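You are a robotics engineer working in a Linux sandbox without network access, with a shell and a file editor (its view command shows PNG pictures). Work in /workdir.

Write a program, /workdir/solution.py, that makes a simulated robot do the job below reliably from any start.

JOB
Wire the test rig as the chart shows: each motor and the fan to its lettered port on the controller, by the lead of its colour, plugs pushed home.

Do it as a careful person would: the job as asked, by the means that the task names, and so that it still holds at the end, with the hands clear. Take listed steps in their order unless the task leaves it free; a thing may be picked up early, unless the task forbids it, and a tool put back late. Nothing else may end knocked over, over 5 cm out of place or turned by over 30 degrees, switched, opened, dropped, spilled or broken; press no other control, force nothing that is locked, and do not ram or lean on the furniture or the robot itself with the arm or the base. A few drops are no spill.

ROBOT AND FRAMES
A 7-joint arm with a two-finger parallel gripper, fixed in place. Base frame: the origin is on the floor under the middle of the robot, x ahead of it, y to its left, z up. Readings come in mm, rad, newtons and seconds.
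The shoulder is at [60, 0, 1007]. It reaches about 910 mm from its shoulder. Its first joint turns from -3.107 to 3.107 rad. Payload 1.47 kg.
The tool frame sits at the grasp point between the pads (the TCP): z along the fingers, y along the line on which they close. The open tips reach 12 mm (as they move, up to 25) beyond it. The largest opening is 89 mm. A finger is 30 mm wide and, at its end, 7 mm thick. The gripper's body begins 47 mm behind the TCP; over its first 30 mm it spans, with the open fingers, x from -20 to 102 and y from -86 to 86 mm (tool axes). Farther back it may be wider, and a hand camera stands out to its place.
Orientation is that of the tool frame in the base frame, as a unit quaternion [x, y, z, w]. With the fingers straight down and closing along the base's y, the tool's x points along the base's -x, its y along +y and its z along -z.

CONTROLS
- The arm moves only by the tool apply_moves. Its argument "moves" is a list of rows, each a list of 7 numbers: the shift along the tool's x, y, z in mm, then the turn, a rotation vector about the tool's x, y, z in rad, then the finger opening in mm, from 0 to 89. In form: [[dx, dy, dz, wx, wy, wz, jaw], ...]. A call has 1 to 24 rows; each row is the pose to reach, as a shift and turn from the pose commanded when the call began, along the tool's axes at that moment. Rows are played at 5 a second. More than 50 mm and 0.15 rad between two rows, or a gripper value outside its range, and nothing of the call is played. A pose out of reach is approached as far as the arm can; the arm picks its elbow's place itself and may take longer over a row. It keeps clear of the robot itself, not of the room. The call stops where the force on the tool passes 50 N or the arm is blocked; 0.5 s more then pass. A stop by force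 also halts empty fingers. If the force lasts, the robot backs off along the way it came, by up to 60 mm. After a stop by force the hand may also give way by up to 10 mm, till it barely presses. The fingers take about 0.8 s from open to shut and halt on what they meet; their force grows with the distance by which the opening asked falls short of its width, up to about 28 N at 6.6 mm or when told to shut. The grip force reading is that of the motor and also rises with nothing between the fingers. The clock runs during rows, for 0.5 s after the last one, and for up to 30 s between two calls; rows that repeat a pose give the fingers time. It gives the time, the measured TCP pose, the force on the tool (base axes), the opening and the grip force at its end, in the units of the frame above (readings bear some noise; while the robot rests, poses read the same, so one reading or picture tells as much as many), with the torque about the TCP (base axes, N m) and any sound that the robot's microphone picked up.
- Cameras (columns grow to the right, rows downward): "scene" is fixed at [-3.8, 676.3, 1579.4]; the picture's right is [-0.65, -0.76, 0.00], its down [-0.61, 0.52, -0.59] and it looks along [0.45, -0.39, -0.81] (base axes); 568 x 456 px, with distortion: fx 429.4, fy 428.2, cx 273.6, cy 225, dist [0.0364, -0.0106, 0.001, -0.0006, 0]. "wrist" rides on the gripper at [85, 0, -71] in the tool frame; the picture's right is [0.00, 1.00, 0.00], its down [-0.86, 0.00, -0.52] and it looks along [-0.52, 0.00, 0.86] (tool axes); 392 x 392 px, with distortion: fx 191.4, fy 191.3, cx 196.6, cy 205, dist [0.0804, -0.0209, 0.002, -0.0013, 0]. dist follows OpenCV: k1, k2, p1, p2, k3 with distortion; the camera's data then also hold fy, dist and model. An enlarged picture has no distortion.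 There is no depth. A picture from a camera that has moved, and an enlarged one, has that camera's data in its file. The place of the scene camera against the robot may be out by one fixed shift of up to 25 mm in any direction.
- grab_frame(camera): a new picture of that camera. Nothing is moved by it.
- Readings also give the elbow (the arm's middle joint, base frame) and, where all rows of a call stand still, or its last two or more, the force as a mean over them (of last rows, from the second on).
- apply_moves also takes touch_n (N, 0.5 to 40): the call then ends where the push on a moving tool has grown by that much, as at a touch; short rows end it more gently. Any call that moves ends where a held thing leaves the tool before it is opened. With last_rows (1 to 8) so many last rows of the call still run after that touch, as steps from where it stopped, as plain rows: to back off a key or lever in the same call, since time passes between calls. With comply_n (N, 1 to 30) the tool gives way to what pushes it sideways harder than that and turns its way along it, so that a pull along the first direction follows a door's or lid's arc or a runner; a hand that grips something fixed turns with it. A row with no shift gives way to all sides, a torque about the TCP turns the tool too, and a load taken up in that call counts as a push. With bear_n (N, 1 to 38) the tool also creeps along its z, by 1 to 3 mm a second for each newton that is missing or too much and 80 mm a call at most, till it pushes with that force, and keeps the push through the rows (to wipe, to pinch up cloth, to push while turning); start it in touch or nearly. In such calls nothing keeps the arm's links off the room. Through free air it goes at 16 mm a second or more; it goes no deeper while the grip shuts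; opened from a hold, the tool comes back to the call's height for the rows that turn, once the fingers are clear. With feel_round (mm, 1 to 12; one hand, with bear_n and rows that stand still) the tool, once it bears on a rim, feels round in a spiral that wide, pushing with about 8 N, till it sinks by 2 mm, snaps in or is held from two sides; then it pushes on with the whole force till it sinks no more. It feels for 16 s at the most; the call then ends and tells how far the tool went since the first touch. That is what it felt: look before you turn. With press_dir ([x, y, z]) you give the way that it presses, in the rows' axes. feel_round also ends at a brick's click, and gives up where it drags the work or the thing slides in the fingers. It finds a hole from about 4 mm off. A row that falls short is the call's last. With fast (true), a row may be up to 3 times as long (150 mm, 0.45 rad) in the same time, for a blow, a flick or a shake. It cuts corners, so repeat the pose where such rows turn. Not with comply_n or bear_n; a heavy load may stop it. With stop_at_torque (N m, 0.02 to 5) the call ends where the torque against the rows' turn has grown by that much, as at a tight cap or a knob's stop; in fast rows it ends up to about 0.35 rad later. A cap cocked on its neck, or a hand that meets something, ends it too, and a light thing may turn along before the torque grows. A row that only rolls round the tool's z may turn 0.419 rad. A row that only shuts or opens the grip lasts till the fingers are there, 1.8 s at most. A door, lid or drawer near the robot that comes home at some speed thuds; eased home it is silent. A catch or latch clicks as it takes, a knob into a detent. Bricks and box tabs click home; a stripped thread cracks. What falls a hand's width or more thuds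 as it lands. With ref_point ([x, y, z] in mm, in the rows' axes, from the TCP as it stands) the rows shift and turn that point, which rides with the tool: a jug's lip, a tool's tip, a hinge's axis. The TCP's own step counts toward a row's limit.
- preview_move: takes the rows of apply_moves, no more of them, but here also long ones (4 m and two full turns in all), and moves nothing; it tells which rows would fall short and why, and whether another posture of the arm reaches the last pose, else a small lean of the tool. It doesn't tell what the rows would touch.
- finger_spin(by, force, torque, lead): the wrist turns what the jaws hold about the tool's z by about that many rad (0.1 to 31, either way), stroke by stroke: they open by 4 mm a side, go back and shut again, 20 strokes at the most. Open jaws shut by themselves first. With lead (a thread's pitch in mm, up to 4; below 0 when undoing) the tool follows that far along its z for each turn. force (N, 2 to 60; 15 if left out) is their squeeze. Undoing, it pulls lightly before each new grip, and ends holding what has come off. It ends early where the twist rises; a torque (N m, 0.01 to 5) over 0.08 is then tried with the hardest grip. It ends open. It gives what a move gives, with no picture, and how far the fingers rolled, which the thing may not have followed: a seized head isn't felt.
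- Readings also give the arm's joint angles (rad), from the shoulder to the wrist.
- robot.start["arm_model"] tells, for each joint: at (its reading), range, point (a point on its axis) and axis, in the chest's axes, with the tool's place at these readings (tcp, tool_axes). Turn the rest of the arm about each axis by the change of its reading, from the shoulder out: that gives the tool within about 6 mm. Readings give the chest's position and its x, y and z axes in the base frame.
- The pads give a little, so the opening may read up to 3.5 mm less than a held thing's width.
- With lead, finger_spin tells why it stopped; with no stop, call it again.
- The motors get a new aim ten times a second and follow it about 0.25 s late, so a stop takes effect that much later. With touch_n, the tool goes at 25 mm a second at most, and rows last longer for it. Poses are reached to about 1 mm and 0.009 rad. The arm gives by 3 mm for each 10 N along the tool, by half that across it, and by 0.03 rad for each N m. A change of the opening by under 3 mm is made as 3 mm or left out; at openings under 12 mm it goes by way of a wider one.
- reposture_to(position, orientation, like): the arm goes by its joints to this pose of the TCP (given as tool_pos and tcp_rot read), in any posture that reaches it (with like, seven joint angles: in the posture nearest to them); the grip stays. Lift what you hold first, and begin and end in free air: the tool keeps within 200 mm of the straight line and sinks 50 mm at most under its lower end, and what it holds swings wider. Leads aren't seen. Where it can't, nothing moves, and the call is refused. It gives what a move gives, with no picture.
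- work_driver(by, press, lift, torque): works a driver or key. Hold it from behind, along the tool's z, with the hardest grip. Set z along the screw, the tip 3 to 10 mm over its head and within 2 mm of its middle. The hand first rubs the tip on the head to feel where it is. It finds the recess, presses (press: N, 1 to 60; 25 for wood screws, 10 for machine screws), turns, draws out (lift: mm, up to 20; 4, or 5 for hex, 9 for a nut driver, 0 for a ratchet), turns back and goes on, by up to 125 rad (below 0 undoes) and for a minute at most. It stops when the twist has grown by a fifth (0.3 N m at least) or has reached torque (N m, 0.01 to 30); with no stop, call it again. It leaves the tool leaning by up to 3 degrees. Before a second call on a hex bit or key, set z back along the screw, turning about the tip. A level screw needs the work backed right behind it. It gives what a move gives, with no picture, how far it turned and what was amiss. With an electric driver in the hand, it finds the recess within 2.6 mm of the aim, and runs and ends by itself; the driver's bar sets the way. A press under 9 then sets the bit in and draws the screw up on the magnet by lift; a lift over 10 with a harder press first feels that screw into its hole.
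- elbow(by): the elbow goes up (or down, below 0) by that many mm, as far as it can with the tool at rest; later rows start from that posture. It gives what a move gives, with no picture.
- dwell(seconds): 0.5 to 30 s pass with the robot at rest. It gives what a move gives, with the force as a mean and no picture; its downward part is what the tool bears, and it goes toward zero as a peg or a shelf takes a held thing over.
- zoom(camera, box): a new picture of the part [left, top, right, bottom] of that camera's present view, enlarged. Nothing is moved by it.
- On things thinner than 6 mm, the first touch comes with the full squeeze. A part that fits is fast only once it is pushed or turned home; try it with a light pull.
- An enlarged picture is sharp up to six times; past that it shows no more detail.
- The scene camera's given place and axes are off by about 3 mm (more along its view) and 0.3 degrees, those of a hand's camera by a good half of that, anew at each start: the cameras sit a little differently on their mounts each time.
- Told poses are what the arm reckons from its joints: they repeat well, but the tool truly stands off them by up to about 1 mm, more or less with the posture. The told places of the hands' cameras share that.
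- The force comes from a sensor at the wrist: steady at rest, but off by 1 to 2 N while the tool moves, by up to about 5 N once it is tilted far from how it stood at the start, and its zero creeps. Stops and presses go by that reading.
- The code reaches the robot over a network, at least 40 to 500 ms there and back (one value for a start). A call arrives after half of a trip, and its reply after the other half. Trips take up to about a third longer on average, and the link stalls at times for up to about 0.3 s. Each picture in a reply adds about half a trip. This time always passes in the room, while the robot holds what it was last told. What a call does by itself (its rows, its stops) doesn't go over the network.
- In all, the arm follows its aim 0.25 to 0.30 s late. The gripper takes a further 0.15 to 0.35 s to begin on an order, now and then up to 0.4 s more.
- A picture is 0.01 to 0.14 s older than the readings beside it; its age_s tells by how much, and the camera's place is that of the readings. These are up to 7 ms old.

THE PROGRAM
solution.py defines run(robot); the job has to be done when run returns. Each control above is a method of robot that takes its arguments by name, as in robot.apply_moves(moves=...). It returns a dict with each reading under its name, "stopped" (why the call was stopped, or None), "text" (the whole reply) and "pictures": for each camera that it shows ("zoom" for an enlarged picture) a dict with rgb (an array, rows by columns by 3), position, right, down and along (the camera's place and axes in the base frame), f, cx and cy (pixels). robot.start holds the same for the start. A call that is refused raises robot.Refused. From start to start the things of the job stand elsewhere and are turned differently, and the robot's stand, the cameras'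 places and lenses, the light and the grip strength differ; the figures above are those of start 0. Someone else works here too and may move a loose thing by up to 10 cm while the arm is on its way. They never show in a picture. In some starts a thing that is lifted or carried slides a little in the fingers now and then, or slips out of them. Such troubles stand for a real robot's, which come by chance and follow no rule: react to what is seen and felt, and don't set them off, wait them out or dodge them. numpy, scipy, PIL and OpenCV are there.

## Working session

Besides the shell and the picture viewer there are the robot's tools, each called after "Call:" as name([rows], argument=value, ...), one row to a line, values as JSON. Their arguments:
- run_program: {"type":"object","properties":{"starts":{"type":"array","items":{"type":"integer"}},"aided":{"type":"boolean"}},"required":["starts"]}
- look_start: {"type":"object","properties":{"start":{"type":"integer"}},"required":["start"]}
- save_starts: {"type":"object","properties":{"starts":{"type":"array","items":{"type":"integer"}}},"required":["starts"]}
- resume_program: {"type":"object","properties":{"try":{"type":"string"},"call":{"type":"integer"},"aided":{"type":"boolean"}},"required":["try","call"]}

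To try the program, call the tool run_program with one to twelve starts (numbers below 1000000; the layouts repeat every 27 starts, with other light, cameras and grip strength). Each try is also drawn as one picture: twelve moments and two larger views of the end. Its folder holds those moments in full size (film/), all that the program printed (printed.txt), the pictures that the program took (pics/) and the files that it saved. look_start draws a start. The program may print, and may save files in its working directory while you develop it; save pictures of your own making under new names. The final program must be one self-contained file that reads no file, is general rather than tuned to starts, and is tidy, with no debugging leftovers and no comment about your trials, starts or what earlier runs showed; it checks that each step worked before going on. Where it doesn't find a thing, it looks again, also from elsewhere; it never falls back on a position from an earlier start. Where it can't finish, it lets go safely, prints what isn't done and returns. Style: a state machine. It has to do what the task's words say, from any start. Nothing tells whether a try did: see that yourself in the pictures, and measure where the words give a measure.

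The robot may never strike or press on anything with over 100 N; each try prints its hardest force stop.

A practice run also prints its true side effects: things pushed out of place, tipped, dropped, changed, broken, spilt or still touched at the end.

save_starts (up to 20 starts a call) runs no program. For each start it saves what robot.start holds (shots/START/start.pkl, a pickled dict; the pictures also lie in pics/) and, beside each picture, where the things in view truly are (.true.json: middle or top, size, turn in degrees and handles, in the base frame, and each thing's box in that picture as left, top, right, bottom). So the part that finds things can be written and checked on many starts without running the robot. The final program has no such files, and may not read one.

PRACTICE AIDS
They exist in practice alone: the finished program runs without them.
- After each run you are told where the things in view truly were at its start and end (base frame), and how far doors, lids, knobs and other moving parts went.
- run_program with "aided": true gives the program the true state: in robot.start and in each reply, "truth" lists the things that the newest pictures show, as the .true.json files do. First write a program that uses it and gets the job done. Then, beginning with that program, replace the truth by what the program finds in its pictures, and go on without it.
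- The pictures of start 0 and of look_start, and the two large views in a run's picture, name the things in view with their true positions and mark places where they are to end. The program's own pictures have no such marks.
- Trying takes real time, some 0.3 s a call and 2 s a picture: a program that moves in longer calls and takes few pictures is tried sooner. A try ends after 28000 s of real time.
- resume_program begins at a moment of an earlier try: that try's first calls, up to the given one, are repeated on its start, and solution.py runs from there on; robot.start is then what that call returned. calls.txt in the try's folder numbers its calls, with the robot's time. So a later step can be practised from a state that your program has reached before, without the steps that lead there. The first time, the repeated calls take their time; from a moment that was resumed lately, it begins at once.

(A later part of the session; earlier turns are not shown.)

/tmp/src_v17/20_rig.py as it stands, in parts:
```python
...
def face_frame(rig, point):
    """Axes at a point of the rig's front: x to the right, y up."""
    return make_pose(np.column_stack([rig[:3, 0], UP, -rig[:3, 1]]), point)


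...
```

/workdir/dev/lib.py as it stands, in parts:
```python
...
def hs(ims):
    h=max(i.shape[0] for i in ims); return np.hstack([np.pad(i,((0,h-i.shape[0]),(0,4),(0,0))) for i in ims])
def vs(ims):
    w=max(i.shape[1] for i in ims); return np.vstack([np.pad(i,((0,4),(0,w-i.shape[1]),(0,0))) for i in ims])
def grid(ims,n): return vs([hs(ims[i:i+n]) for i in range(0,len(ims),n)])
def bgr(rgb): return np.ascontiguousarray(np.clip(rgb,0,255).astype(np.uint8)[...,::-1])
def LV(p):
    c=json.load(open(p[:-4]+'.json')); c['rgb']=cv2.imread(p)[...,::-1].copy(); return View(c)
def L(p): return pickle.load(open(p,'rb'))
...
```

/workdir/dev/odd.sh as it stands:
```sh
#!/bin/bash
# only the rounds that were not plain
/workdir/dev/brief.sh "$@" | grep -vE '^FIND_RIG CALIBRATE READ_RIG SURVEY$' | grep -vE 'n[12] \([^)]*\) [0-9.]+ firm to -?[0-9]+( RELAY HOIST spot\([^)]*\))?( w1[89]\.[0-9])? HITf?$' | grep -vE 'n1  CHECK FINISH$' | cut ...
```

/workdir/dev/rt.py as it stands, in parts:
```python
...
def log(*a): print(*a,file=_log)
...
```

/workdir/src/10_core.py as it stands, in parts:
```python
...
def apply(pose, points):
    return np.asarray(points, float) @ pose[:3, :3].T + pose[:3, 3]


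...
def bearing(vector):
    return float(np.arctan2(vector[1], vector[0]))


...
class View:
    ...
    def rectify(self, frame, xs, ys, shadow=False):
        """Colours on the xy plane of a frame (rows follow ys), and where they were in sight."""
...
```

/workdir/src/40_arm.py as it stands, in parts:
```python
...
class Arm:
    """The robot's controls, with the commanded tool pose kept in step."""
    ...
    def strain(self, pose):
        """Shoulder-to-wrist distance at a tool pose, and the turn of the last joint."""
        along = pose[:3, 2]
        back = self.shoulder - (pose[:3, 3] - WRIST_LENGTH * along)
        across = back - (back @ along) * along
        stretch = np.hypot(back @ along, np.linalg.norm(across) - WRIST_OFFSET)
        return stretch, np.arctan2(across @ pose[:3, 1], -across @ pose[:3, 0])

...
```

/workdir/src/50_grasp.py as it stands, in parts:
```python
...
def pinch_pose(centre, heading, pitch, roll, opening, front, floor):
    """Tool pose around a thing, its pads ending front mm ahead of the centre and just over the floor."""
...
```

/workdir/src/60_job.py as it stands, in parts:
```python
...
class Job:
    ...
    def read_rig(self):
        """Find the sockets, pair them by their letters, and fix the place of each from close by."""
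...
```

Call:
run_program(starts=[55,65,39,40,41,42,44,45,46,47])

```text
start 55: the program ran to its end; ended at 682 s after 443 calls; force stops 0; side effects: none; picture: runs/022_start55/film.png
truly, at the start (base frame, mm): red lead middle [440.0, 248.0, 743.0]; red plug middle [251.0, 420.0, 746.0], turned 48.0 degrees; red plug middle [633.0, 78.0, 746.0], turned -130.0 degrees; green lead middle [294.0, 425.0, 743.0]; green plug middle [151.0, 532.0, 746.0], turned 53.0 degrees; green plug middle [437.0, 317.0, 746.0], turned -127.0 degrees; blue lead middle [573.0, 91.0, 743.0]; blue plug middle [413.0, 170.0, 746.0], turned 64.0 degrees; blue plug middle [735.0, 15.0, 746.0], turned -115.0 degrees; yellow lead middle [570.0, 401.0, 743.0]; yellow plug middle [378.0, 571.0, 746.0], turned 49.0 degrees; yellow plug middle [762.0, 232.0, 746.0], turned -131.0 degrees; white lead middle [662.0, 392.0, 742.0]; white plug middle [464.0, 593.0, 746.0], turned 44.0 degrees; white plug middle [859.0, 190.0, 746.0], turned -136.0 degrees
truly, at the end (base frame, mm): red lead middle [354.0, 301.0, 754.0]; red plug middle [295.0, 493.0, 780.0], turned -44.0 degrees; red plug middle [518.0, 271.0, 780.0], turned -45.0 degrees; green lead middle [330.0, 328.0, 761.0]; green plug middle [434.0, 355.0, 780.0], turned -45.0 degrees; green plug middle [356.0, 433.0, 780.0], turned -45.0 degrees; blue lead middle [510.0, 157.0, 761.0]; blue plug middle [546.0, 243.0, 780.0], turned -46.0 degrees; blue plug middle [624.0, 165.0, 780.0], turned -45.0 degrees; yellow lead middle [494.0, 147.0, 755.0]; yellow plug middle [462.0, 327.0, 780.0], turned -44.0 degrees; yellow plug middle [684.0, 105.0, 781.0], turned -45.0 degrees; white lead middle [536.0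, 104.0, 754.0]; white plug middle [490.0, 299.0, 780.0], turned -45.0 degrees; white plug middle [749.0, 41.0, 780.0], turned -44.0 degrees

start 65: the program ran to its end; ended at 862 s after 504 calls; force stops 0; side effects: none; picture: runs/022_start65/film.png
truly, at the start (base frame, mm): red lead middle [374.0, 411.0, 742.0]; red plug middle [213.0, 607.0, 746.0], turned 27.0 degrees; red plug middle [545.0, 221.0, 746.0], turned -139.0 degrees; green lead middle [253.0, 362.0, 743.0]; green plug middle [126.0, 488.0, 746.0], turned 45.0 degrees; green plug middle [379.0, 235.0, 746.0], turned -135.0 degrees; blue lead middle [580.0, 23.0, 743.0]; blue plug middle [467.0, 162.0, 746.0], turned 39.0 degrees; blue plug middle [694.0, -115.0, 746.0], turned -141.0 degrees; yellow lead middle [668.0, 319.0, 743.0]; yellow plug middle [477.0, 490.0, 746.0], turned 48.0 degrees; yellow plug middle [860.0, 149.0, 746.0], turned -131.0 degrees; white lead middle [607.0, 466.0, 742.0]; white plug middle [442.0, 695.0, 746.0], turned 35.0 degrees; white plug middle [778.0, 242.0, 746.0], turned -140.0 degrees
truly, at the end (base frame, mm): red lead middle [332.0, 308.0, 754.0]; red plug middle [518.0, 271.0, 780.0], turned -46.0 degrees; red plug middle [296.0, 493.0, 780.0], turned -44.0 degrees; green lead middle [331.0, 330.0, 763.0]; green plug middle [355.0, 433.0, 780.0], turned -45.0 degrees; green plug middle [433.0, 356.0, 780.0], turned -44.0 degrees; blue lead middle [523.0, 135.0, 761.0]; blue plug middle [546.0, 243.0, 780.0], turned -46.0 degrees; blue plug middle [624.0, 165.0, 780.0], turned -45.0 degrees; yellow lead middle [493.0, 146.0, 757.0]; yellow plug middle [462.0, 327.0, 780.0], turned -44.0 degrees; yellow plug middle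 [684.0, 105.0, 780.0], turned -46.0 degrees; white lead middle [539.0, 94.0, 755.0]; white plug middle [748.0, 41.0, 780.0], turned -45.0 degrees; white plug middle [490.0, 299.0, 780.0], turned -45.0 degrees

start 39: the program ran to its end; ended at 784 s after 540 calls; force stops 0; side effects: none; picture: runs/022_start39/film.png
truly, at the start (base frame, mm): red lead middle [542.0, 35.0, 742.0]; red plug middle [575.0, 290.0, 746.0], turned -7.0 degrees; red plug middle [515.0, -219.0, 746.0], turned 180.0 degrees; green lead middle [537.0, 76.0, 744.0]; green plug middle [479.0, 245.0, 746.0], turned 17.0 degrees; green plug middle [587.0, -96.0, 746.0], turned -171.0 degrees; blue lead middle [477.0, -281.0, 743.0]; blue plug middle [456.0, -103.0, 746.0], turned 7.0 degrees; yellow lead middle [774.0, -158.0, 743.0]; yellow plug middle [721.0, 88.0, 746.0], turned 4.0 degrees; yellow plug middle [813.0, -403.0, 746.0], turned 176.0 degrees; white lead middle [745.0, 21.0, 742.0]; white plug middle [703.0, 300.0, 746.0], turned 8.0 degrees; white plug middle [771.0, -260.0, 746.0], turned -179.0 degrees
truly, at the end (base frame, mm): red lead middle [501.0, 35.0, 755.0]; red plug middle [608.0, 190.0, 780.0], turned -89.0 degrees; red plug middle [608.0, -125.0, 780.0], turned -91.0 degrees; green lead middle [516.0, 48.0, 761.0]; green plug middle [608.0, -5.0, 780.0], turned -90.0 degrees; green plug middle [608.0, 105.0, 780.0], turned -90.0 degrees; blue lead middle [517.0, -221.0, 764.0]; blue plug middle [608.0, -165.0, 780.0], turned -91.0 degrees; blue plug middle [608.0, -275.0, 780.0], turned -89.0 degrees; yellow lead middle [502.0, -196.0, 757.0]; yellow plug middle [608.0, -45.0, 780.0], turned -89.0 degrees; yellow plug middle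 [608.0, -360.0, 781.0], turned -91.0 degrees; white lead middle [501.0, -255.0, 757.0]; white plug middle [608.0, -85.0, 780.0], turned -90.0 degrees; white plug middle [609.0, -450.0, 780.0], turned -90.0 degrees

start 40: the program ran to its end; ended at 731 s after 462 calls; force stops 0; side effects: none; picture: runs/022_start40/film.png
truly, at the start (base frame, mm): red lead middle [386.0, 242.0, 743.0]; red plug middle [198.0, 416.0, 746.0], turned 47.0 degrees; red plug middle [600.0, 112.0, 746.0], turned -100.0 degrees; green lead middle [306.0, 369.0, 743.0]; green plug middle [179.0, 495.0, 746.0], turned 45.0 degrees; green plug middle [433.0, 243.0, 746.0], turned -135.0 degrees; blue lead middle [586.0, 60.0, 743.0]; blue plug middle [478.0, 202.0, 746.0], turned 39.0 degrees; blue plug middle [697.0, -81.0, 746.0], turned -138.0 degrees; yellow lead middle [519.0, 383.0, 743.0]; yellow plug middle [343.0, 570.0, 746.0], turned 43.0 degrees; yellow plug middle [695.0, 197.0, 746.0], turned -137.0 degrees; white lead middle [573.0, 413.0, 742.0]; white plug middle [386.0, 625.0, 746.0], turned 41.0 degrees; white plug middle [758.0, 201.0, 746.0], turned -139.0 degrees
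truly, at the end (base frame, mm): red lead middle [260.0, 308.0, 755.0]; red plug middle [225.0, 493.0, 780.0], turned -45.0 degrees; red plug middle [448.0, 271.0, 780.0], turned -45.0 degrees; green lead middle [260.0, 328.0, 762.0]; green plug middle [363.0, 355.0, 781.0], turned -45.0 degrees; green plug middle [285.0, 433.0, 780.0], turned -45.0 degrees; blue lead middle [453.0, 135.0, 761.0]; blue plug middle [476.0, 243.0, 780.0], turned -46.0 degrees; blue plug middle [554.0, 165.0, 780.0], turned -45.0 degrees; yellow lead middle [427.0, 141.0, 757.0]; yellow plug middle [391.0, 327.0, 780.0], turned -45.0 degrees; yellow plug middle [614.0, 105.0, 780.0], turned -45.0 degrees; white lead middle [462.0, 103.0, 758.0]; white plug middle [420.0, 299.0, 780.0], turned -45.0 degrees; white plug middle [678.0, 41.0, 780.0], turned -45.0 degrees

start 41: the program ran to its end; ended at 679 s after 455 calls; force stops 0; side effects: none; picture: runs/022_start41/film.png
truly, at the start (base frame, mm): red lead middle [474.0, 10.0, 742.0]; red plug middle [480.0, 266.0, 746.0], turned -1.0 degrees; red plug middle [469.0, -247.0, 746.0], turned 179.0 degrees; green lead middle [447.0, 168.0, 743.0]; green plug middle [486.0, 343.0, 746.0], turned -13.0 degrees; green plug middle [407.0, -7.0, 746.0], turned 167.0 degrees; blue lead middle [442.0, -197.0, 743.0]; blue plug middle [453.0, -19.0, 746.0], turned -3.0 degrees; blue plug middle [432.0, -376.0, 746.0], turned 177.0 degrees; yellow lead middle [705.0, 10.0, 743.0]; yellow plug middle [748.0, 262.0, 746.0], turned -9.0 degrees; yellow plug middle [671.0, -243.0, 746.0], turned 174.0 degrees; white lead middle [702.0, -14.0, 742.0]; white plug middle [665.0, 265.0, 746.0], turned 9.0 degrees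; white plug middle [737.0, -294.0, 746.0], turned -177.0 degrees
truly, at the end (base frame, mm): red lead middle [452.0, 86.0, 753.0]; red plug middle [558.0, 240.0, 780.0], turned -89.0 degrees; red plug middle [558.0, -74.0, 780.0], turned -91.0 degrees; green lead middle [467.0, 99.0, 763.0]; green plug middle [558.0, 155.0, 780.0], turned -90.0 degrees; green plug middle [558.0, 45.0, 780.0], turned -89.0 degrees; blue lead middle [465.0, -173.0, 762.0]; blue plug middle [558.0, -114.0, 780.0], turned -91.0 degrees; blue plug middle [558.0, -225.0, 780.0], turned -90.0 degrees; yellow lead middle [451.0, -144.0, 757.0]; yellow plug middle [558.0, 5.0, 780.0], turned -90.0 degrees; yellow plug middle [558.0, -309.0, 780.0], turned -91.0 degrees; white lead middle [444.0, -218.0, 756.0]; white plug middle [559.0, -400.0, 780.0], turned -90.0 degrees; white plug middle [558.0, -35.0, 780.0], turned -91.0 degrees

start 42: the program ran to its end; ended at 839 s after 495 calls; force stops 0; side effects: none; picture: runs/022_start42/film.png
truly, at the start (base frame, mm): red lead middle [342.0, 261.0, 743.0]; red plug middle [161.0, 443.0, 746.0], turned 44.0 degrees; red plug middle [531.0, 88.0, 746.0], turned -128.0 degrees; green lead middle [182.0, 384.0, 743.0]; green plug middle [65.0, 520.0, 746.0], turned 41.0 degrees; green plug middle [298.0, 248.0, 746.0], turned -139.0 degrees; blue lead middle [562.0, 47.0, 743.0]; blue plug middle [402.0, 126.0, 746.0], turned 64.0 degrees; blue plug middle [723.0, -33.0, 746.0], turned -116.0 degrees; yellow lead middle [553.0, 413.0, 743.0]; yellow plug middle [395.0, 615.0, 746.0], turned 42.0 degrees; yellow plug middle [700.0, 203.0, 746.0], turned -146.0 degrees; white lead middle [554.0, 469.0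, 742.0]; white plug middle [366.0, 679.0, 746.0], turned 42.0 degrees; white plug middle [742.0, 258.0, 746.0], turned -138.0 degrees
truly, at the end (base frame, mm): red lead middle [259.0, 311.0, 755.0]; red plug middle [447.0, 271.0, 780.0], turned -46.0 degrees; red plug middle [225.0, 493.0, 781.0], turned -45.0 degrees; green lead middle [261.0, 329.0, 764.0]; green plug middle [285.0, 434.0, 780.0], turned -46.0 degrees; green plug middle [363.0, 355.0, 780.0], turned -44.0 degrees; blue lead middle [453.0, 134.0, 762.0]; blue plug middle [476.0, 243.0, 780.0], turned -46.0 degrees; blue plug middle [554.0, 164.0, 780.0], turned -44.0 degrees; yellow lead middle [432.0, 136.0, 755.0]; yellow plug middle [613.0, 105.0, 781.0], turned -45.0 degrees; yellow plug middle [391.0, 327.0, 780.0], turned -45.0 degrees; white lead middle [471.0, 89.0, 754.0]; white plug middle [678.0, 41.0, 780.0], turned -45.0 degrees; white plug middle [420.0, 299.0, 780.0], turned -45.0 degrees

start 44: the program ran to its end; ended at 706 s after 437 calls; force stops 0; side effects: none; picture: runs/022_start44/film.png
truly, at the start (base frame, mm): red lead middle [295.0, -292.0, 743.0]; red plug middle [495.0, -131.0, 746.0], turned -51.0 degrees; red plug middle [94.0, -452.0, 746.0], turned 129.0 degrees; green lead middle [382.0, -104.0, 743.0]; green plug middle [529.0, -2.0, 746.0], turned -55.0 degrees; green plug middle [235.0, -206.0, 746.0], turned 125.0 degrees; blue lead middle [120.0, -466.0, 743.0]; blue plug middle [254.0, -348.0, 746.0], turned -49.0 degrees; blue plug middle [-11.0, -588.0, 746.0], turned 134.0 degrees; yellow lead middle [294.0, -562.0, 743.0]; yellow plug middle [475.0, -380.0, 746.0], turned -44.0 degrees; yellow plug middle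 [113.0, -743.0, 746.0], turned 135.0 degrees; white lead middle [384.0, -526.0, 742.0]; white plug middle [555.0, -301.0, 746.0], turned -36.0 degrees; white plug middle [212.0, -749.0, 746.0], turned 142.0 degrees; wiring chart middle [498.0, -614.0, 873.0], turned -142.0 degrees
truly, at the end (base frame, mm): red lead middle [267.0, -248.0, 754.0]; red plug middle [458.0, -190.0, 780.0], turned -134.0 degrees; red plug middle [235.0, -412.0, 780.0], turned -135.0 degrees; green lead middle [295.0, -225.0, 763.0]; green plug middle [398.0, -249.0, 780.0], turned -135.0 degrees; green plug middle [320.0, -327.0, 780.0], turned -135.0 degrees; blue lead middle [118.0, -409.0, 761.0]; blue plug middle [129.0, -518.0, 780.0], turned -135.0 degrees; blue plug middle [207.0, -440.0, 780.0], turned -136.0 degrees; yellow lead middle [102.0, -397.0, 754.0]; yellow plug middle [69.0, -578.0, 780.0], turned -135.0 degrees; yellow plug middle [292.0, -356.0, 780.0], turned -135.0 degrees; white lead middle [68.0, -429.0, 756.0]; white plug middle [264.0, -384.0, 780.0], turned -135.0 degrees; white plug middle [6.0, -642.0, 780.0], turned -135.0 degrees

start 45: the program ran to its end; ended at 1128 s after 813 calls; force stops 0; side effects: none; picture: runs/022_start45/film.png
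truly, at the start (base frame, mm): red lead middle [544.0, -95.0, 742.0]; red plug middle [546.0, 162.0, 746.0], turned 0.0 degrees; red plug middle [542.0, -351.0, 746.0], turned 180.0 degrees; green lead middle [480.0, 99.0, 743.0]; green plug middle [490.0, 278.0, 746.0], turned -3.0 degrees; green plug middle [469.0, -80.0, 746.0], turned 177.0 degrees; blue lead middle [501.0, -323.0, 743.0]; blue plug middle [499.0, -144.0, 746.0], turned 1.0 degrees; blue plug middle [503.0, -502.0, 746.0], turned -179.0 degrees; yellow lead middle [754.0, -211.0, 743.0]; yellow plug middle [725.0, 43.0, 746.0], turned 7.0 degrees; yellow plug middle [783.0, -466.0, 746.0], turned -173.0 degrees; white lead middle [797.0, -97.0, 742.0]; white plug middle [768.0, 184.0, 746.0], turned 6.0 degrees; white plug middle [825.0, -377.0, 746.0], turned -174.0 degrees
truly, at the end (base frame, mm): red lead middle [503.0, -10.0, 755.0]; red plug middle [608.0, -175.0, 780.0], turned -91.0 degrees; red plug middle [608.0, 140.0, 780.0], turned -90.0 degrees; green lead middle [517.0, -3.0, 764.0]; green plug middle [608.0, 55.0, 780.0], turned -90.0 degrees; green plug middle [608.0, -55.0, 780.0], turned -89.0 degrees; blue lead middle [515.0, -273.0, 761.0]; blue plug middle [608.0, -214.0, 780.0], turned -91.0 degrees; blue plug middle [608.0, -325.0, 780.0], turned -89.0 degrees; yellow lead middle [503.0, -243.0, 756.0]; yellow plug middle [608.0, -95.0, 780.0], turned -89.0 degrees; yellow plug middle [608.0, -410.0, 780.0], turned -91.0 degrees; white lead middle [493.0, -293.0, 748.0]; white plug middle [608.0, -135.0, 780.0], turned -90.0 degrees; white plug middle [521.0, -556.0, 746.0], turned -176.0 degrees
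Not done: the white lead

start 46: the program ran to its end; ended at 781 s after 433 calls; force stops 0; side effects: none; picture: runs/022_start46/film.png
truly, at the start (base frame, mm): red lead middle [590.0, 37.0, 742.0]; red plug middle [623.0, 292.0, 746.0], turned -7.0 degrees; red plug middle [557.0, -217.0, 746.0], turned 173.0 degrees; green lead middle [478.0, 154.0, 743.0]; green plug middle [491.0, 332.0, 746.0], turned -4.0 degrees; green plug middle [464.0, -25.0, 746.0], turned 176.0 degrees; blue lead middle [508.0, -306.0, 743.0]; blue plug middle [474.0, -131.0, 746.0], turned 11.0 degrees; blue plug middle [544.0, -482.0, 746.0], turned -169.0 degrees; yellow lead middle [764.0, -138.0, 743.0]; yellow plug middle [720.0, 114.0, 746.0], turned 10.0 degrees; yellow plug middle [809.0, -391.0, 746.0], turned -170.0 degrees; white lead middle [765.0, 18.0, 742.0]; white plug middle [706.0, 294.0, 746.0], turned 12.0 degrees; white plug middle [824.0, -257.0, 746.0], turned -168.0 degrees
truly, at the end (base frame, mm): red lead middle [503.0, 34.0, 755.0]; red plug middle [608.0, -125.0, 780.0], turned -90.0 degrees; red plug middle [608.0, 190.0, 780.0], turned -90.0 degrees; green lead middle [518.0, 48.0, 763.0]; green plug middle [608.0, 105.0, 781.0], turned -90.0 degrees; green plug middle [608.0, -5.0, 780.0], turned -89.0 degrees; blue lead middle [515.0, -224.0, 762.0]; blue plug middle [608.0, -165.0, 780.0], turned -90.0 degrees; blue plug middle [608.0, -275.0, 780.0], turned -90.0 degrees; yellow lead middle [502.0, -194.0, 757.0]; yellow plug middle [608.0, -45.0, 780.0], turned -89.0 degrees; yellow plug middle [607.0, -359.0, 781.0], turned -94.0 degrees; white lead middle [502.0, -255.0, 756.0]; white plug middle [608.0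, -85.0, 780.0], turned -90.0 degrees; white plug middle [608.0, -450.0, 780.0], turned -90.0 degrees

start 47: the program ran to its end; ended at 705 s after 434 calls; force stops 0; side effects: none; picture: runs/022_start47/film.png
truly, at the start (base frame, mm): red lead middle [397.0, 348.0, 743.0]; red plug middle [230.0, 543.0, 746.0], turned 41.0 degrees; red plug middle [556.0, 147.0, 746.0], turned -143.0 degrees; green lead middle [232.0, 456.0, 743.0]; green plug middle [130.0, 603.0, 746.0], turned 35.0 degrees; green plug middle [334.0, 309.0, 746.0], turned -145.0 degrees; blue lead middle [616.0, 104.0, 743.0]; blue plug middle [519.0, 255.0, 746.0], turned 31.0 degrees; blue plug middle [719.0, -42.0, 746.0], turned -144.0 degrees; yellow lead middle [580.0, 387.0, 743.0]; yellow plug middle [387.0, 556.0, 746.0], turned 49.0 degrees; yellow plug middle [773.0, 218.0, 746.0], turned -129.0 degrees; white lead middle [573.0, 500.0, 742.0]; white plug middle [412.0, 731.0, 746.0], turned 35.0 degrees; white plug middle [734.0, 268.0, 746.0], turned -144.0 degrees
truly, at the end (base frame, mm): red lead middle [358.0, 302.0, 754.0]; red plug middle [295.0, 493.0, 780.0], turned -44.0 degrees; red plug middle [518.0, 271.0, 780.0], turned -45.0 degrees; green lead middle [330.0, 331.0, 763.0]; green plug middle [355.0, 433.0, 781.0], turned -45.0 degrees; green plug middle [433.0, 355.0, 780.0], turned -45.0 degrees; blue lead middle [516.0, 152.0, 761.0]; blue plug middle [624.0, 165.0, 780.0], turned -45.0 degrees; blue plug middle [546.0, 242.0, 780.0], turned -46.0 degrees; yellow lead middle [494.0, 147.0, 755.0]; yellow plug middle [462.0, 327.0, 780.0], turned -44.0 degrees; yellow plug middle [684.0, 105.0, 781.0], turned -46.0 degrees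; white lead middle [540.0, 90.0, 755.0]; white plug middle [748.0, 41.0, 780.0], turned -45.0 degrees; white plug middle [490.0, 299.0, 780.0], turned -45.0 degrees
```

```bash
cd /workdir; cat runs/022_*/printed.txt; dev/odd.sh $(cd runs; ls -d 022_*); grep -h PUSH runs/022_*/log.txt | awk '{print $2,$3,($0~/felt/)}' | sort | uniq -c
```

```text
Not done: the white lead
== 022_start39
66 01 green n2 (-330 -138 h-162) 0.0 firm to -190 RELAY HOIST spot(-290 -110) HIT [fit005 seat 0.76]
312 06 red n1 (118 -102 h-6) 2.9 firm to 39 [fit033 held 0.76] <338.1 ['heard: pop']> HIT
349 07 red n1  CHECK [fit038 seat 0.79] [fit040 seat 0.00] [fit041 seat 0.00] [fit042 seat 0.00]
404 09 yellow n2 (-172 102 h-174) 3.4 firm to -39 RELAY HOIST spot(360 -100) MISS aim 0.5  err [ -0.3 -14.4   1. ] F [-1. -0.  0.] [(8, 6.0), (10, 4.8), (13, 3.8), (17, 3.2), (19, 3.0), (21, 1.0), (24, 0.5), (0, 14.4), 't10'] MISS aim 2.5  err [  0.  -15.    1.2] F [-0. -0. -0.] [(6, 7.0), (9, 5.9),
663 12 white n1 (422 -132 h24) 0.0 firm to 365 w12.0 PUT_DOWN
696 13 white n1 (428 -76 h12) 0.0 firm to 365 MISSf aim 0.5 felt err [ -0.5 -14.1   0.4] F [-1. -0.  1.] [(11, 9.4), (2, 2.7), (6, 2.6), (11, 2.5), (15, 2.3), (18, 2.2), (22, 2.0), (0, 14.1), 't12'] MISSf aim 2.5 felt err [ -0.9 -15.    0.8] F [-0. -1.  0.] [(10, 9.2), (1, 3.1), (6, 3.1), (11, 3.0),
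764 14 white n1  CHECK [fit084 seat 0.76] FINISH
== 022_start40
FIND_RIG CALIBRATE READ_RIG <'the lettering was not read')> RECOVER LET_GO FIND_RIG CALIBRATE READ_RIG <'the lettering was not read')> RECOVER LET_GO FIND_RIG CALIBRATE READ_RIG SURVEY
== 022_start41
307 06 red n1 (74 -132 h18) 2.5 firm to 39 HIT [fit035 seat 0.79]
435 08 yellow n1 (314 -22 h54) 1.4 firm to 273 w12.1 UNHOOK PUT_DOWN
616 11 white n1 (442 -130 h30) 0.0 firm to 363 [fit061 held 0.71] HIT
== 022_start42
353 06 red n1 (-392 -102 h168) 1.1 firm to -275 w12.2 PUT_DOWN
542 09 yellow n1 (384 -92 h6) 0.0 firm to 275 w12.2 PUT_DOWN
736 12 white n1 (452 -118 h30) 0.0 firm to 365 w12.2 PUT_DOWN
== 022_start44
== 022_start45
56 01 green n2 (-56 -150 h-6) 3.1 firm to -79 HIT [fit005 seat 0.79]
290 06 red n1 (-388 -100 h162) 0.0 firm to -274 w12.0 PUT_DOWN
437 09 yellow n1 (360 -120 h18) 0.0 firm to 274 HIT [fit051 seat 0.79]
562 11 white n1 (404 -132 h18) 0.0 firm to 364 PUT_DOWN
591 12 white n1 (392 -98 h12) 0.0 firm to 364 PUT_DOWN
620 13 white n1 (420 -98 h6) 0.0 firm to 364 PUT_DOWN
648 14 white n1 (420 -100 h-0) 0.0 firm to 364 PUT_DOWN
676 15 white n1 (420 -98 h-0) 0.0 firm to 364 PUT_DOWN
706 16 white n1 (420 -98 h6) 0.0 firm to 364 PUT_DOWN
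734 17 white n1 (420 -98 h6) 0.0 firm to 364 PUT_DOWN
762 18 white n1 (420 -98 h6) 0.0 firm to 364 PUT_DOWN
793 19 white n1 (420 -100 h-0) 0.0 firm to 364 PUT_DOWN
822 20 white n1 (414 -96 h18) 0.0 firm to 364 PUT_DOWN
850 21 white n1 (420 -98 h-0) 0.0 firm to 364 PUT_DOWN
880 22 white n1 (406 -96 h18) 0.0 firm to 364 PUT_DOWN
910 23 white n1 (418 -100 h-0) 0.0 firm to 364 PUT_DOWN
938 24 white n1 (420 -100 h-0) 0.0 firm to 364 PUT_DOWN
966 25 white n1 (412 -96 h12) 0.0 firm to 364 PUT_DOWN
994 26 white n1 (420 -98 h6) 0.0 firm to 364 PUT_DOWN
1024 27 white n1 (418 -98 h6) 0.0 firm to 364 PUT_DOWN
1053 28 white n1 (420 -96 h6) 0.0 firm to 364 PUT_DOWN
1082 29 white n1 (420 -98 h-0) 0.0 firm to 364 PUT_DOWN
1109 30 white n2  CHECK [fit136 seat 0.75] FINISH
== 022_start46
88 01 green n2 (-62 -154 h0) 0.0 firm to -79 HIT [fit005 seat 0.79]
753 11 white n1  CHECK [fit062 seat 0.73] FINISH
== 022_start47
== 022_start55
328 06 red n1 (160 -80 h6) 0.0 firm to 39 [fit033 held 0.78] HIT
462 08 yellow n1 (360 -114 h18) 0.0 firm to 274 MISSf aim 0.5 felt err [ -0.1 -14.2   3.2] F [-0.  1. -0.] [(7, 7.8), (1, 1.2), (6, 1.1), (12, 0.9), (14, 0.8), (17, 0.5), (22, 0.4), (-1, 14.2), 't14'] HITf
== 022_start65
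369 06 red n1 (-378 -96 h162) 0.0 firm to -273 w12.1 PUT_DOWN
449 08 yellow n2 (-146 114 h-174) 1.5 firm to -39 RELAY w19.3 HOIST spot(360 -100) MISS aim 0.5  err [ -0.6 -15.    0.9] F [1. 1. 0.] [(6, 7.0), (8, 5.3), (11, 4.5), (14, 4.0), (19, 3.7), (23, 3.4), (-1, 15.0), 't11'] MISSf aim 2.5 felt err [ -0.3 -14.3   4.5] F [0. 1. 0.] [(7, 6.8), (12, 6.5), (1, 
585 09 yellow n1 (344 -48 h42) 0.0 firm to 274 w12.1 PUT_DOWN
834 13 white n1  CHECK [fit072 seat 0.74] FINISH
     90 HIT True 0
     10 HIT True 1
      3 MISS False 0
      4 MISS False 1
```

```bash
cd /workdir; cat > dev/show.sh <<'E'
#!/bin/bash
awk -v a=$2 -v b=$3 '/^[0-9]+ [A-Z]/{t=$1} t>=a&&t<b' /workdir/runs/$1/log.txt | sed 's/  */ /g' | grep -v "${5:-zzzz}" | cut -c1-${4:-175}
E
chmod +x dev/show.sh; dev/show.sh 022_start45 648 677 175 look; echo; dev/show.sh 022_start39 312 350 300 look;  echo; dev/show.sh 022_start39 440 505 300 look; dev/show.sh 022_start39 697 764 300 look; echo ==55; dev/show.sh 022_start55 463 520 300 look; echo ==65;  dev/show.sh 022_start65 500 585 300 look
```

```text
648 CHOOSE white
 plan14 white ['(420.0 -100.0 6.0 h-0 u0 r0)'] take (420.0 -100.0 6.0 h-0 u0 r0) cost 0.0 firm to 364 
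652 PICK white
 width 18.0 tool (411.2 -100.4 24.6 h4 u2 r-180)
 fit073 held 0.94 (421.0 -100.3 63.5 h4 u1 r-1) moved [-0.1 0.4 -0.4] intool [ 9.5 -0.4 20.9] pitch 1.4 roll 0.7
670 INSERT white
670 PUT_DOWN white
676 CHOOSE white
 plan15 white ['(420.0 -98.0 6.0 h-0 u0 r0)'] take (420.0 -98.0 6.0 h-0 u0 r0) cost 0.0 firm to 364 

312 CHOOSE red
 plan06 red ['(118.0 -102.0 6.0 h-6 u0 r0)'] take (118.0 -102.0 6.0 h-6 u0 r0) cost 2.9 firm to 39 
317 PICK red
 width 18.0 tool (107.5 -101.5 29.3 h-9 u5 r-180)
 fit033 held 0.76 (116.5 -103.3 63.0 h-10 u3 r1) moved [-1. 0.5 0.2] intool [ 8.4 -0.5 23.6] pitch 1.1 roll -0.5
333 INSERT red
 !! 338.1 None ['heard: pop']
 fit034 held 0.95 (39.7 -52.9 68.7 h89 u-0 r-0) moved [-0.2 -0. -0.2] intool [ 8.3 -0.5 23.8] pitch 1.5 roll -0.5
 PUSH HIT True red socket [40. -0. 39.9] aim 0.5 err [0.1 1. 0.9] F [ -1. -12. 1.] [(6, 6.0), (9, 4.4), (13, 3.7), (15, 2.9), (12, -1.0), 't6']
344 RELEASE red
 fit035 seat 0.85 (39.9 -11.9 40.8 h90 u-0 r0) moved [2.6 0.1 0.9] intool [91.2 -3.5 94.2] pitch 21.9 roll 0.1
349 CHOOSE red
 plan07 red ['(118.0 -102.0 6.0 h-6 u0 r0)']
349 CHECK red
 fit036 seat 1.00 (-275.0 -11.9 40.6 h90 u-0 r-0) moved [2.3 0.1 0.7] intool [91.7 -3.8 94.4] pitch 22.1 roll -0.0
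 fit037 seat 0.92 (-190.1 -11.9 41.0 h90 u-0 r-0) moved [2.8 0. 0.6] intool [91.9 -3.3 94.4] pitch 22.1 roll 0.3
 fit038 seat 0.79 (-79.9 -12.4 40.7 h90 u-0 r0) moved [ 2.2 -0.1 0.6] intool [91.6 -2.9 93.9] pitch 22.1 roll 0.1
 fit039 seat 0.85 (40.2 -12.0 40.8 h90 u-0 r0) moved [ 2.5 -0.2 0.9] intool [92. -2.5 93.4] pitch 22.1 roll -0.0
 fit040 seat 0.00 (79.8 -15.8 39.4 h90 u-0 r0) moved [-1.3 0.2 -0.5] intool [87.8 -4.8 93.2] pitch 22.1 roll -0.0
 fit041 seat 0.00 (79.3 -13.4 40.5 h90 u0 r0) moved [1.1 0.7 0.6] intool [ 90.2 -34.3 93.8] pitch 22.0 roll -0.1
 fit042 seat 0.00 (80.7 -13.5 40.6 h90 u0 r0) moved [ 1. -0.7 0.6] intool [90.6 27.7 93.6] pitch 22.2 roll -0.3
 fit043 seat 0.89 (190.1 -12.1 40.4 h90 u-0 r0) moved [ 2.3 -0. 0.5] intool [91.1 -4.1 93.4] pitch 22.0 roll 0.1

449 LAY yellow
 spot (360.0 -100.0 6.0 h-0 u0 r0)
477 PAY_OUT yellow
482 INSERT yellow
 fit054 held 0.98 (-40.0 -52.0 68.2 h91 u-0 r-0) moved [-0.2 -0. -0.2] intool [ 8.5 -1. 24.9] pitch 9.8 roll -5.4
 PUSH MISS False yellow socket [-39.9 -0. 39.9] aim 0.5 err [ -0.3 -14.4 1. ] F [-1. -0. 0.] [(8, 6.0), (10, 4.8), (13, 3.8), (17, 3.2), (19, 3.0), (21, 1.0), (24, 0.5), (0, 14.4), 't10']
 fit055 held 0.98 (-39.7 -51.5 70.1 h90 u0 r-0) moved [-0.2 -0.1 -0. ] intool [ 8.3 -0.9 24.9] pitch 9.7 roll -5.0
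 PUSH MISS False yellow socket [-39.9 -0. 39.9] aim 2.5 err [ 0. -15. 1.2] F [-0. -0. -0.] [(6, 7.0), (9, 5.9), (12, 4.7), (18, 4.2), (21, 4.0), (25, 3.6), (0, 15.0), 't9']
 fit056 held 0.97 (-39.7 -52.1 69.7 h90 u-2 r-1) moved [-0.1 0. -0.1] intool [ 8.2 -0.9 25. ] pitch 11.6 roll -4.7
 PUSH HIT True yellow socket [-39.9 -0. 39.9] aim -1.5 felt err [-1. 2.3 0.7] F [ -0. -10. -3.] [(8, 6.6), (13, 6.5), (6, 2.0), (12, 1.9), (10, -2.3), 't22']
700 PICK white
 width 18.0 tool (417.9 -80.1 25.9 h16 u5 r-180)
 fit077 held 0.90 (424.3 -77.2 66.4 h15 u1 r1) moved [-0.4 0.4 -0.3] intool [ 8. -0.5 21.3] pitch 4.3 roll -0.9
718 INSERT white
 fit078 held 0.92 (364.9 -52.6 69.0 h90 u-0 r0) moved [ 0. 0. -0.] intool [ 8. -0.5 21.3] pitch 4.3 roll -0.6
 PUSH MISS False white socket [365.1 -0.2 40.4] aim 0.5 felt err [ -0.5 -14.1 0.4] F [-1. -0. 1.] [(11, 9.4), (2, 2.7), (6, 2.6), (11, 2.5), (15, 2.3), (18, 2.2), (22, 2.0), (0, 14.1), 't12']
 fit079 held 0.92 (364.5 -52.0 69.2 h90 u-1 r0) moved [-0. 0.1 -0. ] intool [ 8. -0.6 21.4] pitch 5.0 roll -0.8
 PUSH MISS False white socket [365.1 -0.2 40.4] aim 2.5 felt err [ -0.9 -15. 0.8] F [-0. -1. 0.] [(10, 9.2), (1, 3.1), (6, 3.1), (11, 3.0), (13, 2.8), (20, 2.7), (22, 2.6), (1, 15.0), 't14']
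 fit080 held 0.89 (363.6 -51.8 68.9 h90 u-2 r0) moved [-0. 0. -0.1] intool [ 7.9 -0.6 21.4] pitch 6.6 roll -1.0
 PUSH HIT True white socket [365.1 -0.2 40.4] aim -1.5 err [-0.5 1. -0.5] F [ -3. -12. 1.] [(6, 7.2), (8, 4.9), (10, 4.4), (13, 3.7), (15, 3.0), (12, -1.0), 't8']
759 RELEASE white
 fit081 seat 0.90 (364.8 -12.7 40.8 h90 u-0 r-0) moved [2. 0.3 0.5] intool [91. -4.7 95.9] pitch 22.3 roll -0.1
==55
466 PICK yellow
 width 18.1 tool (350.7 -117.4 26.3 h20 u4 r-180)
 fit045 held 0.94 (360.3 -114.8 65.3 h20 u1 r0) moved [-0. -0. -0.2] intool [ 9.1 0. 21.5] pitch 3.6 roll 0.1
486 INSERT yellow
 fit046 held 0.99 (275.4 -51.1 69.6 h90 u-0 r-0) moved [-0. -0. -0.] intool [ 9. 0.1 21.5] pitch 3.6 roll 0.0
 PUSH MISS False yellow socket [274.9 0.3 39.2] aim 0.5 felt err [ -0.1 -14.2 3.2] F [-0. 1. -0.] [(7, 7.8), (1, 1.2), (6, 1.1), (12, 0.9), (14, 0.8), (17, 0.5), (22, 0.4), (-1, 14.2), 't14']
 fit047 held 0.92 (274.1 -50.1 68.8 h90 u0 r-0) moved [-0. 0.1 -0. ] intool [ 9. -0. 21.6] pitch 3.5 roll 0.3
 PUSH HIT True yellow socket [274.9 0.3 39.2] aim 2.5 felt err [-0.1 0.2 1.4] F [-0. -2. 0.] [(4, 7.7), (2, -0.2), 't9']
516 RELEASE yellow
 fit048 seat 1.00 (274.9 -11.6 40.0 h90 u-0 r0) moved [ 2.7 -0. 0.8] intool [94.2 1.7 91.4] pitch 22.0 roll 0.1
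==65
527 PAY_OUT yellow
533 INSERT yellow
 fit044 held 0.87 (-39.0 -50.8 70.0 h91 u-0 r1) moved [-0.2 -0. -0.2] intool [ 8.1 0.3 24.2] pitch 5.0 roll 10.0
 PUSH MISS False yellow socket [-39.8 0.1 39.6] aim 0.5 err [ -0.6 -15. 0.9] F [1. 1. 0.] [(6, 7.0), (8, 5.3), (11, 4.5), (14, 4.0), (19, 3.7), (23, 3.4), (-1, 15.0), 't11']
 fit045 held 0.89 (-40.3 -52.4 68.7 h90 u-1 r1) moved [-0. -0. -0.2] intool [ 8. 0.4 24.4] pitch 5.6 roll 9.3
 PUSH MISS False yellow socket [-39.8 0.1 39.6] aim 2.5 felt err [ -0.3 -14.3 4.5] F [0. 1. 0.] [(7, 6.8), (12, 6.5), (1, 5.2), (6, 5.0), (11, 4.8), (15, 4.6), (21, 4.3), (-1, 14.3), 't18']
 fit046 held 0.95 (-39.4 -52.1 68.9 h89 u-4 r4) moved [-0. 0.2 -0.3] intool [ 8. 0.2 24.7] pitch 9.9 roll 5.5
 PUSH HIT True yellow socket [-39.8 0.1 39.6] aim -1.5 felt err [0.9 1. 1.6] F [ 0. -0. -1.] [(9, 8.2), (0, -1.0), 't12']
579 RELEASE yellow
 fit047 seat 0.95 (-39.6 -12.1 40.4 h90 u-0 r0) moved [ 2.4 -0.2 0.8] intool [94.5 0.1 89.8] pitch 21.9 roll -0.1
```

```bash
cd /workdir; cat > /tmp/t.py <<'E'
exec(open('/workdir/dev/lib.py').read())
rigs=L('dev/rigs_true.pkl')
class Rb: pass
seen=set()
for s in range(27):
    r=Rb(); r.start=L(f'shots/{s}/start.pkl'); a=Arm(r); rig=rigs[s]
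    key=tuple(np.round(rig[:2,3]/10))
    if key in seen: continue
    seen.add(key)
    out=[]
    for x in (-275,-80,0,80,365):
        h=bearing(rig[:3,1])
        out.append([int(a.strain(pinch_pose(apply(rig,[x,-12,40]),h,np.radians(p),0,28,7.5,774))[0]) for p in (0,4,8,12)])
    print(s,np.round(rig[:2,3]),np.round(a.shoulder),*out)
E
python3 /tmp/t.py; dev/show.sh 022_start40 0 120; ls runs/022_start40/pics | head -30
```

```text
0 [500. 305.] [  60.    0. 1007.] [462, 444, 427, 410] [432, 413, 394, 376] [441, 422, 404, 386] [461, 443, 426, 409] [610, 596, 582, 569]
1 [500. 305.] [  60.   -0. 1007.] [461, 443, 425, 408] [431, 412, 393, 376] [440, 422, 403, 386] [461, 443, 426, 409] [611, 597, 583, 571]
2 [392. 343.] [  60.   -0. 1007.] [462, 445, 430, 415] [390, 371, 353, 335] [382, 363, 344, 326] [388, 369, 351, 333] [506, 491, 476, 463]
4 [619. -37.] [  60.    0. 1007.] [510, 493, 476, 459] [464, 445, 427, 409] [465, 446, 428, 410] [478, 459, 441, 424] [602, 587, 572, 558]
5 [428. 309.] [  60.    0. 1007.] [437, 420, 404, 388] [384, 365, 347, 329] [385, 366, 348, 330] [400, 381, 363, 346] [539, 525, 512, 499]
6 [ 270. -395.] [  60.   -0. 1007.] [354, 336, 319, 302] [335, 316, 297, 280] [353, 335, 317, 300] [385, 368, 351, 336] [569, 557, 546, 535]
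7 [ 518. -181.] [  60.   -0. 1007.] [375, 356, 338, 321] [375, 356, 338, 321] [399, 381, 364, 347] [434, 418, 402, 387] [622, 611, 599, 589]
9 [466. 269.] [  60.   -0. 1007.] [415, 397, 380, 363] [382, 363, 344, 326] [392, 373, 355, 338] [415, 397, 380, 363] [575, 562, 549, 537]
10 [618. -84.] [  60.   -0. 1007.] [494, 476, 459, 442] [463, 444, 425, 407] [470, 451, 433, 415] [488, 470, 453, 436] [628, 614, 600, 586]
12 [618. -88.] [  60.   -0. 1007.] [490, 472, 455, 438] [462, 443, 424, 406] [470, 451, 433, 416] [490, 472, 454, 437] [633, 618, 604, 591]
13 [428. 304.] [  60.    0. 1007.] [435, 418, 401, 386] [382, 363, 344, 326] [383, 364, 346, 328] [398, 379, 362, 344] [538, 524, 511, 498]
14 [571. -33.] [  60.    0. 1007.] [471, 454, 438, 422] [417, 398, 380, 362] [416, 397, 379, 361] [428, 410, 392, 374] [557, 542, 528, 514]
16 [ 469. -187.] [  60.    0. 1007.] [324, 306, 288, 270] [329, 311, 293, 276] [358, 340, 324, 308] [398, 382, 367, 353] [601, 590, 580, 570]
18 [ 617. -138.] [  60.   -0. 1007.] [479, 460, 442, 425] [465, 446, 427, 409] [479, 461, 443, 425] [504, 486, 469, 453] [660, 646, 633, 620]
22 [465. 340.] [  60.   -0. 1007.] [481, 464, 447, 431] [433, 414, 395, 377] [434, 415, 396, 378] [447, 428, 410, 393] [577, 562, 548, 534]
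26 [ 518. -187.] [  60.    0. 1007.] [368, 350, 331, 314] [375, 357, 339, 322] [402, 384, 367, 351] [439, 423, 408, 393] [633, 621, 610, 600]
0 FIND_RIG 
5 CALIBRATE 
 lens [ 0.99 -0.64 -2.88] 0.55
11 READ_RIG 
 SETBACK Setback('the lettering was not read') 
23 RECOVER 
23 LET_GO 
26 FIND_RIG 
34 CALIBRATE 
 lens [0.48 0.14 0.04] 0.60
40 READ_RIG 
 SETBACK Setback('the lettering was not read') 
52 RECOVER 
52 LET_GO 
55 FIND_RIG 
62 CALIBRATE 
 lens [-0.04 -0.01 -0.01] 0.59
68 READ_RIG 
114 SURVEY 
000_scene.json
000_scene.png
000_wrist.json
000_wrist.png
001_scene.json
001_scene.png
004_wrist.json
004_wrist.png
007_zoom.json
007_zoom.png
009_zoom.json
009_zoom.png
012_zoom.json
012_zoom.png
014_zoom.json
014_zoom.png
020_wrist.json
020_wrist.png
023_wrist.json
023_wrist.png
026_zoom.json
026_zoom.png
028_zoom.json
028_zoom.png
031_zoom.json
031_zoom.png
033_zoom.json
033_zoom.png
039_wrist.json
039_wrist.png
```

```bash
cd /workdir; cat > /tmp/t.py <<'E'
exec(open('/workdir/dev/lib.py').read())
rig=L('dev/rigs_true.pkl')[13]
ims=[]
_rs=read_sign; got=[]
def read_sign(view,rig,socket):
    r=_rs(view,rig,socket); got.append(r[0])
    span, heights = (18, (9, 30)) if socket.on_controller else (13.5, (-37, -23))
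    c,_=view.rectify(face_frame(rig, socket.place),np.arange(-span, span, 0.25), np.arange(*heights, 0.25))
    ims.append(vs([bgr(c[::-1]),cv2.resize(bgr(np.repeat(r[0].reshape(28,28)[::-1,:,None],3,2)*1500+100),None,fx=3,fy=3)])); return r
for ns in ((9,12,14),(28,31,33)):
    views=[LV(f'runs/022_start40/pics/{n:03d}_zoom.png') for n in ns]; got.clear()
    try: read_rig(rig,views); print('ok')
    except Setback as e: print(e)
    g=np.array(got); print(g[:5]@g[5:].T)
cv2.imwrite('v/a.png',vs([grid(ims,10),hs([bgr(v.rgb) for v in views])]))
E
python3 /tmp/t.py
```

```text
ok
[[0.44 0.53 0.48 0.93 0.58]
 [0.99 0.36 0.37 0.21 0.17]
 [0.34 0.57 0.45 0.65 0.75]
 [0.31 0.5  0.37 0.35 0.39]
 [0.3  0.32 0.68 0.45 0.41]]
ok
[[0.43 0.53 0.48 0.94 0.59]
 [0.99 0.37 0.36 0.22 0.17]
 [0.41 0.51 0.43 0.63 0.64]
 [0.3  0.61 0.39 0.42 0.48]
 [0.33 0.28 0.63 0.44 0.39]]
```

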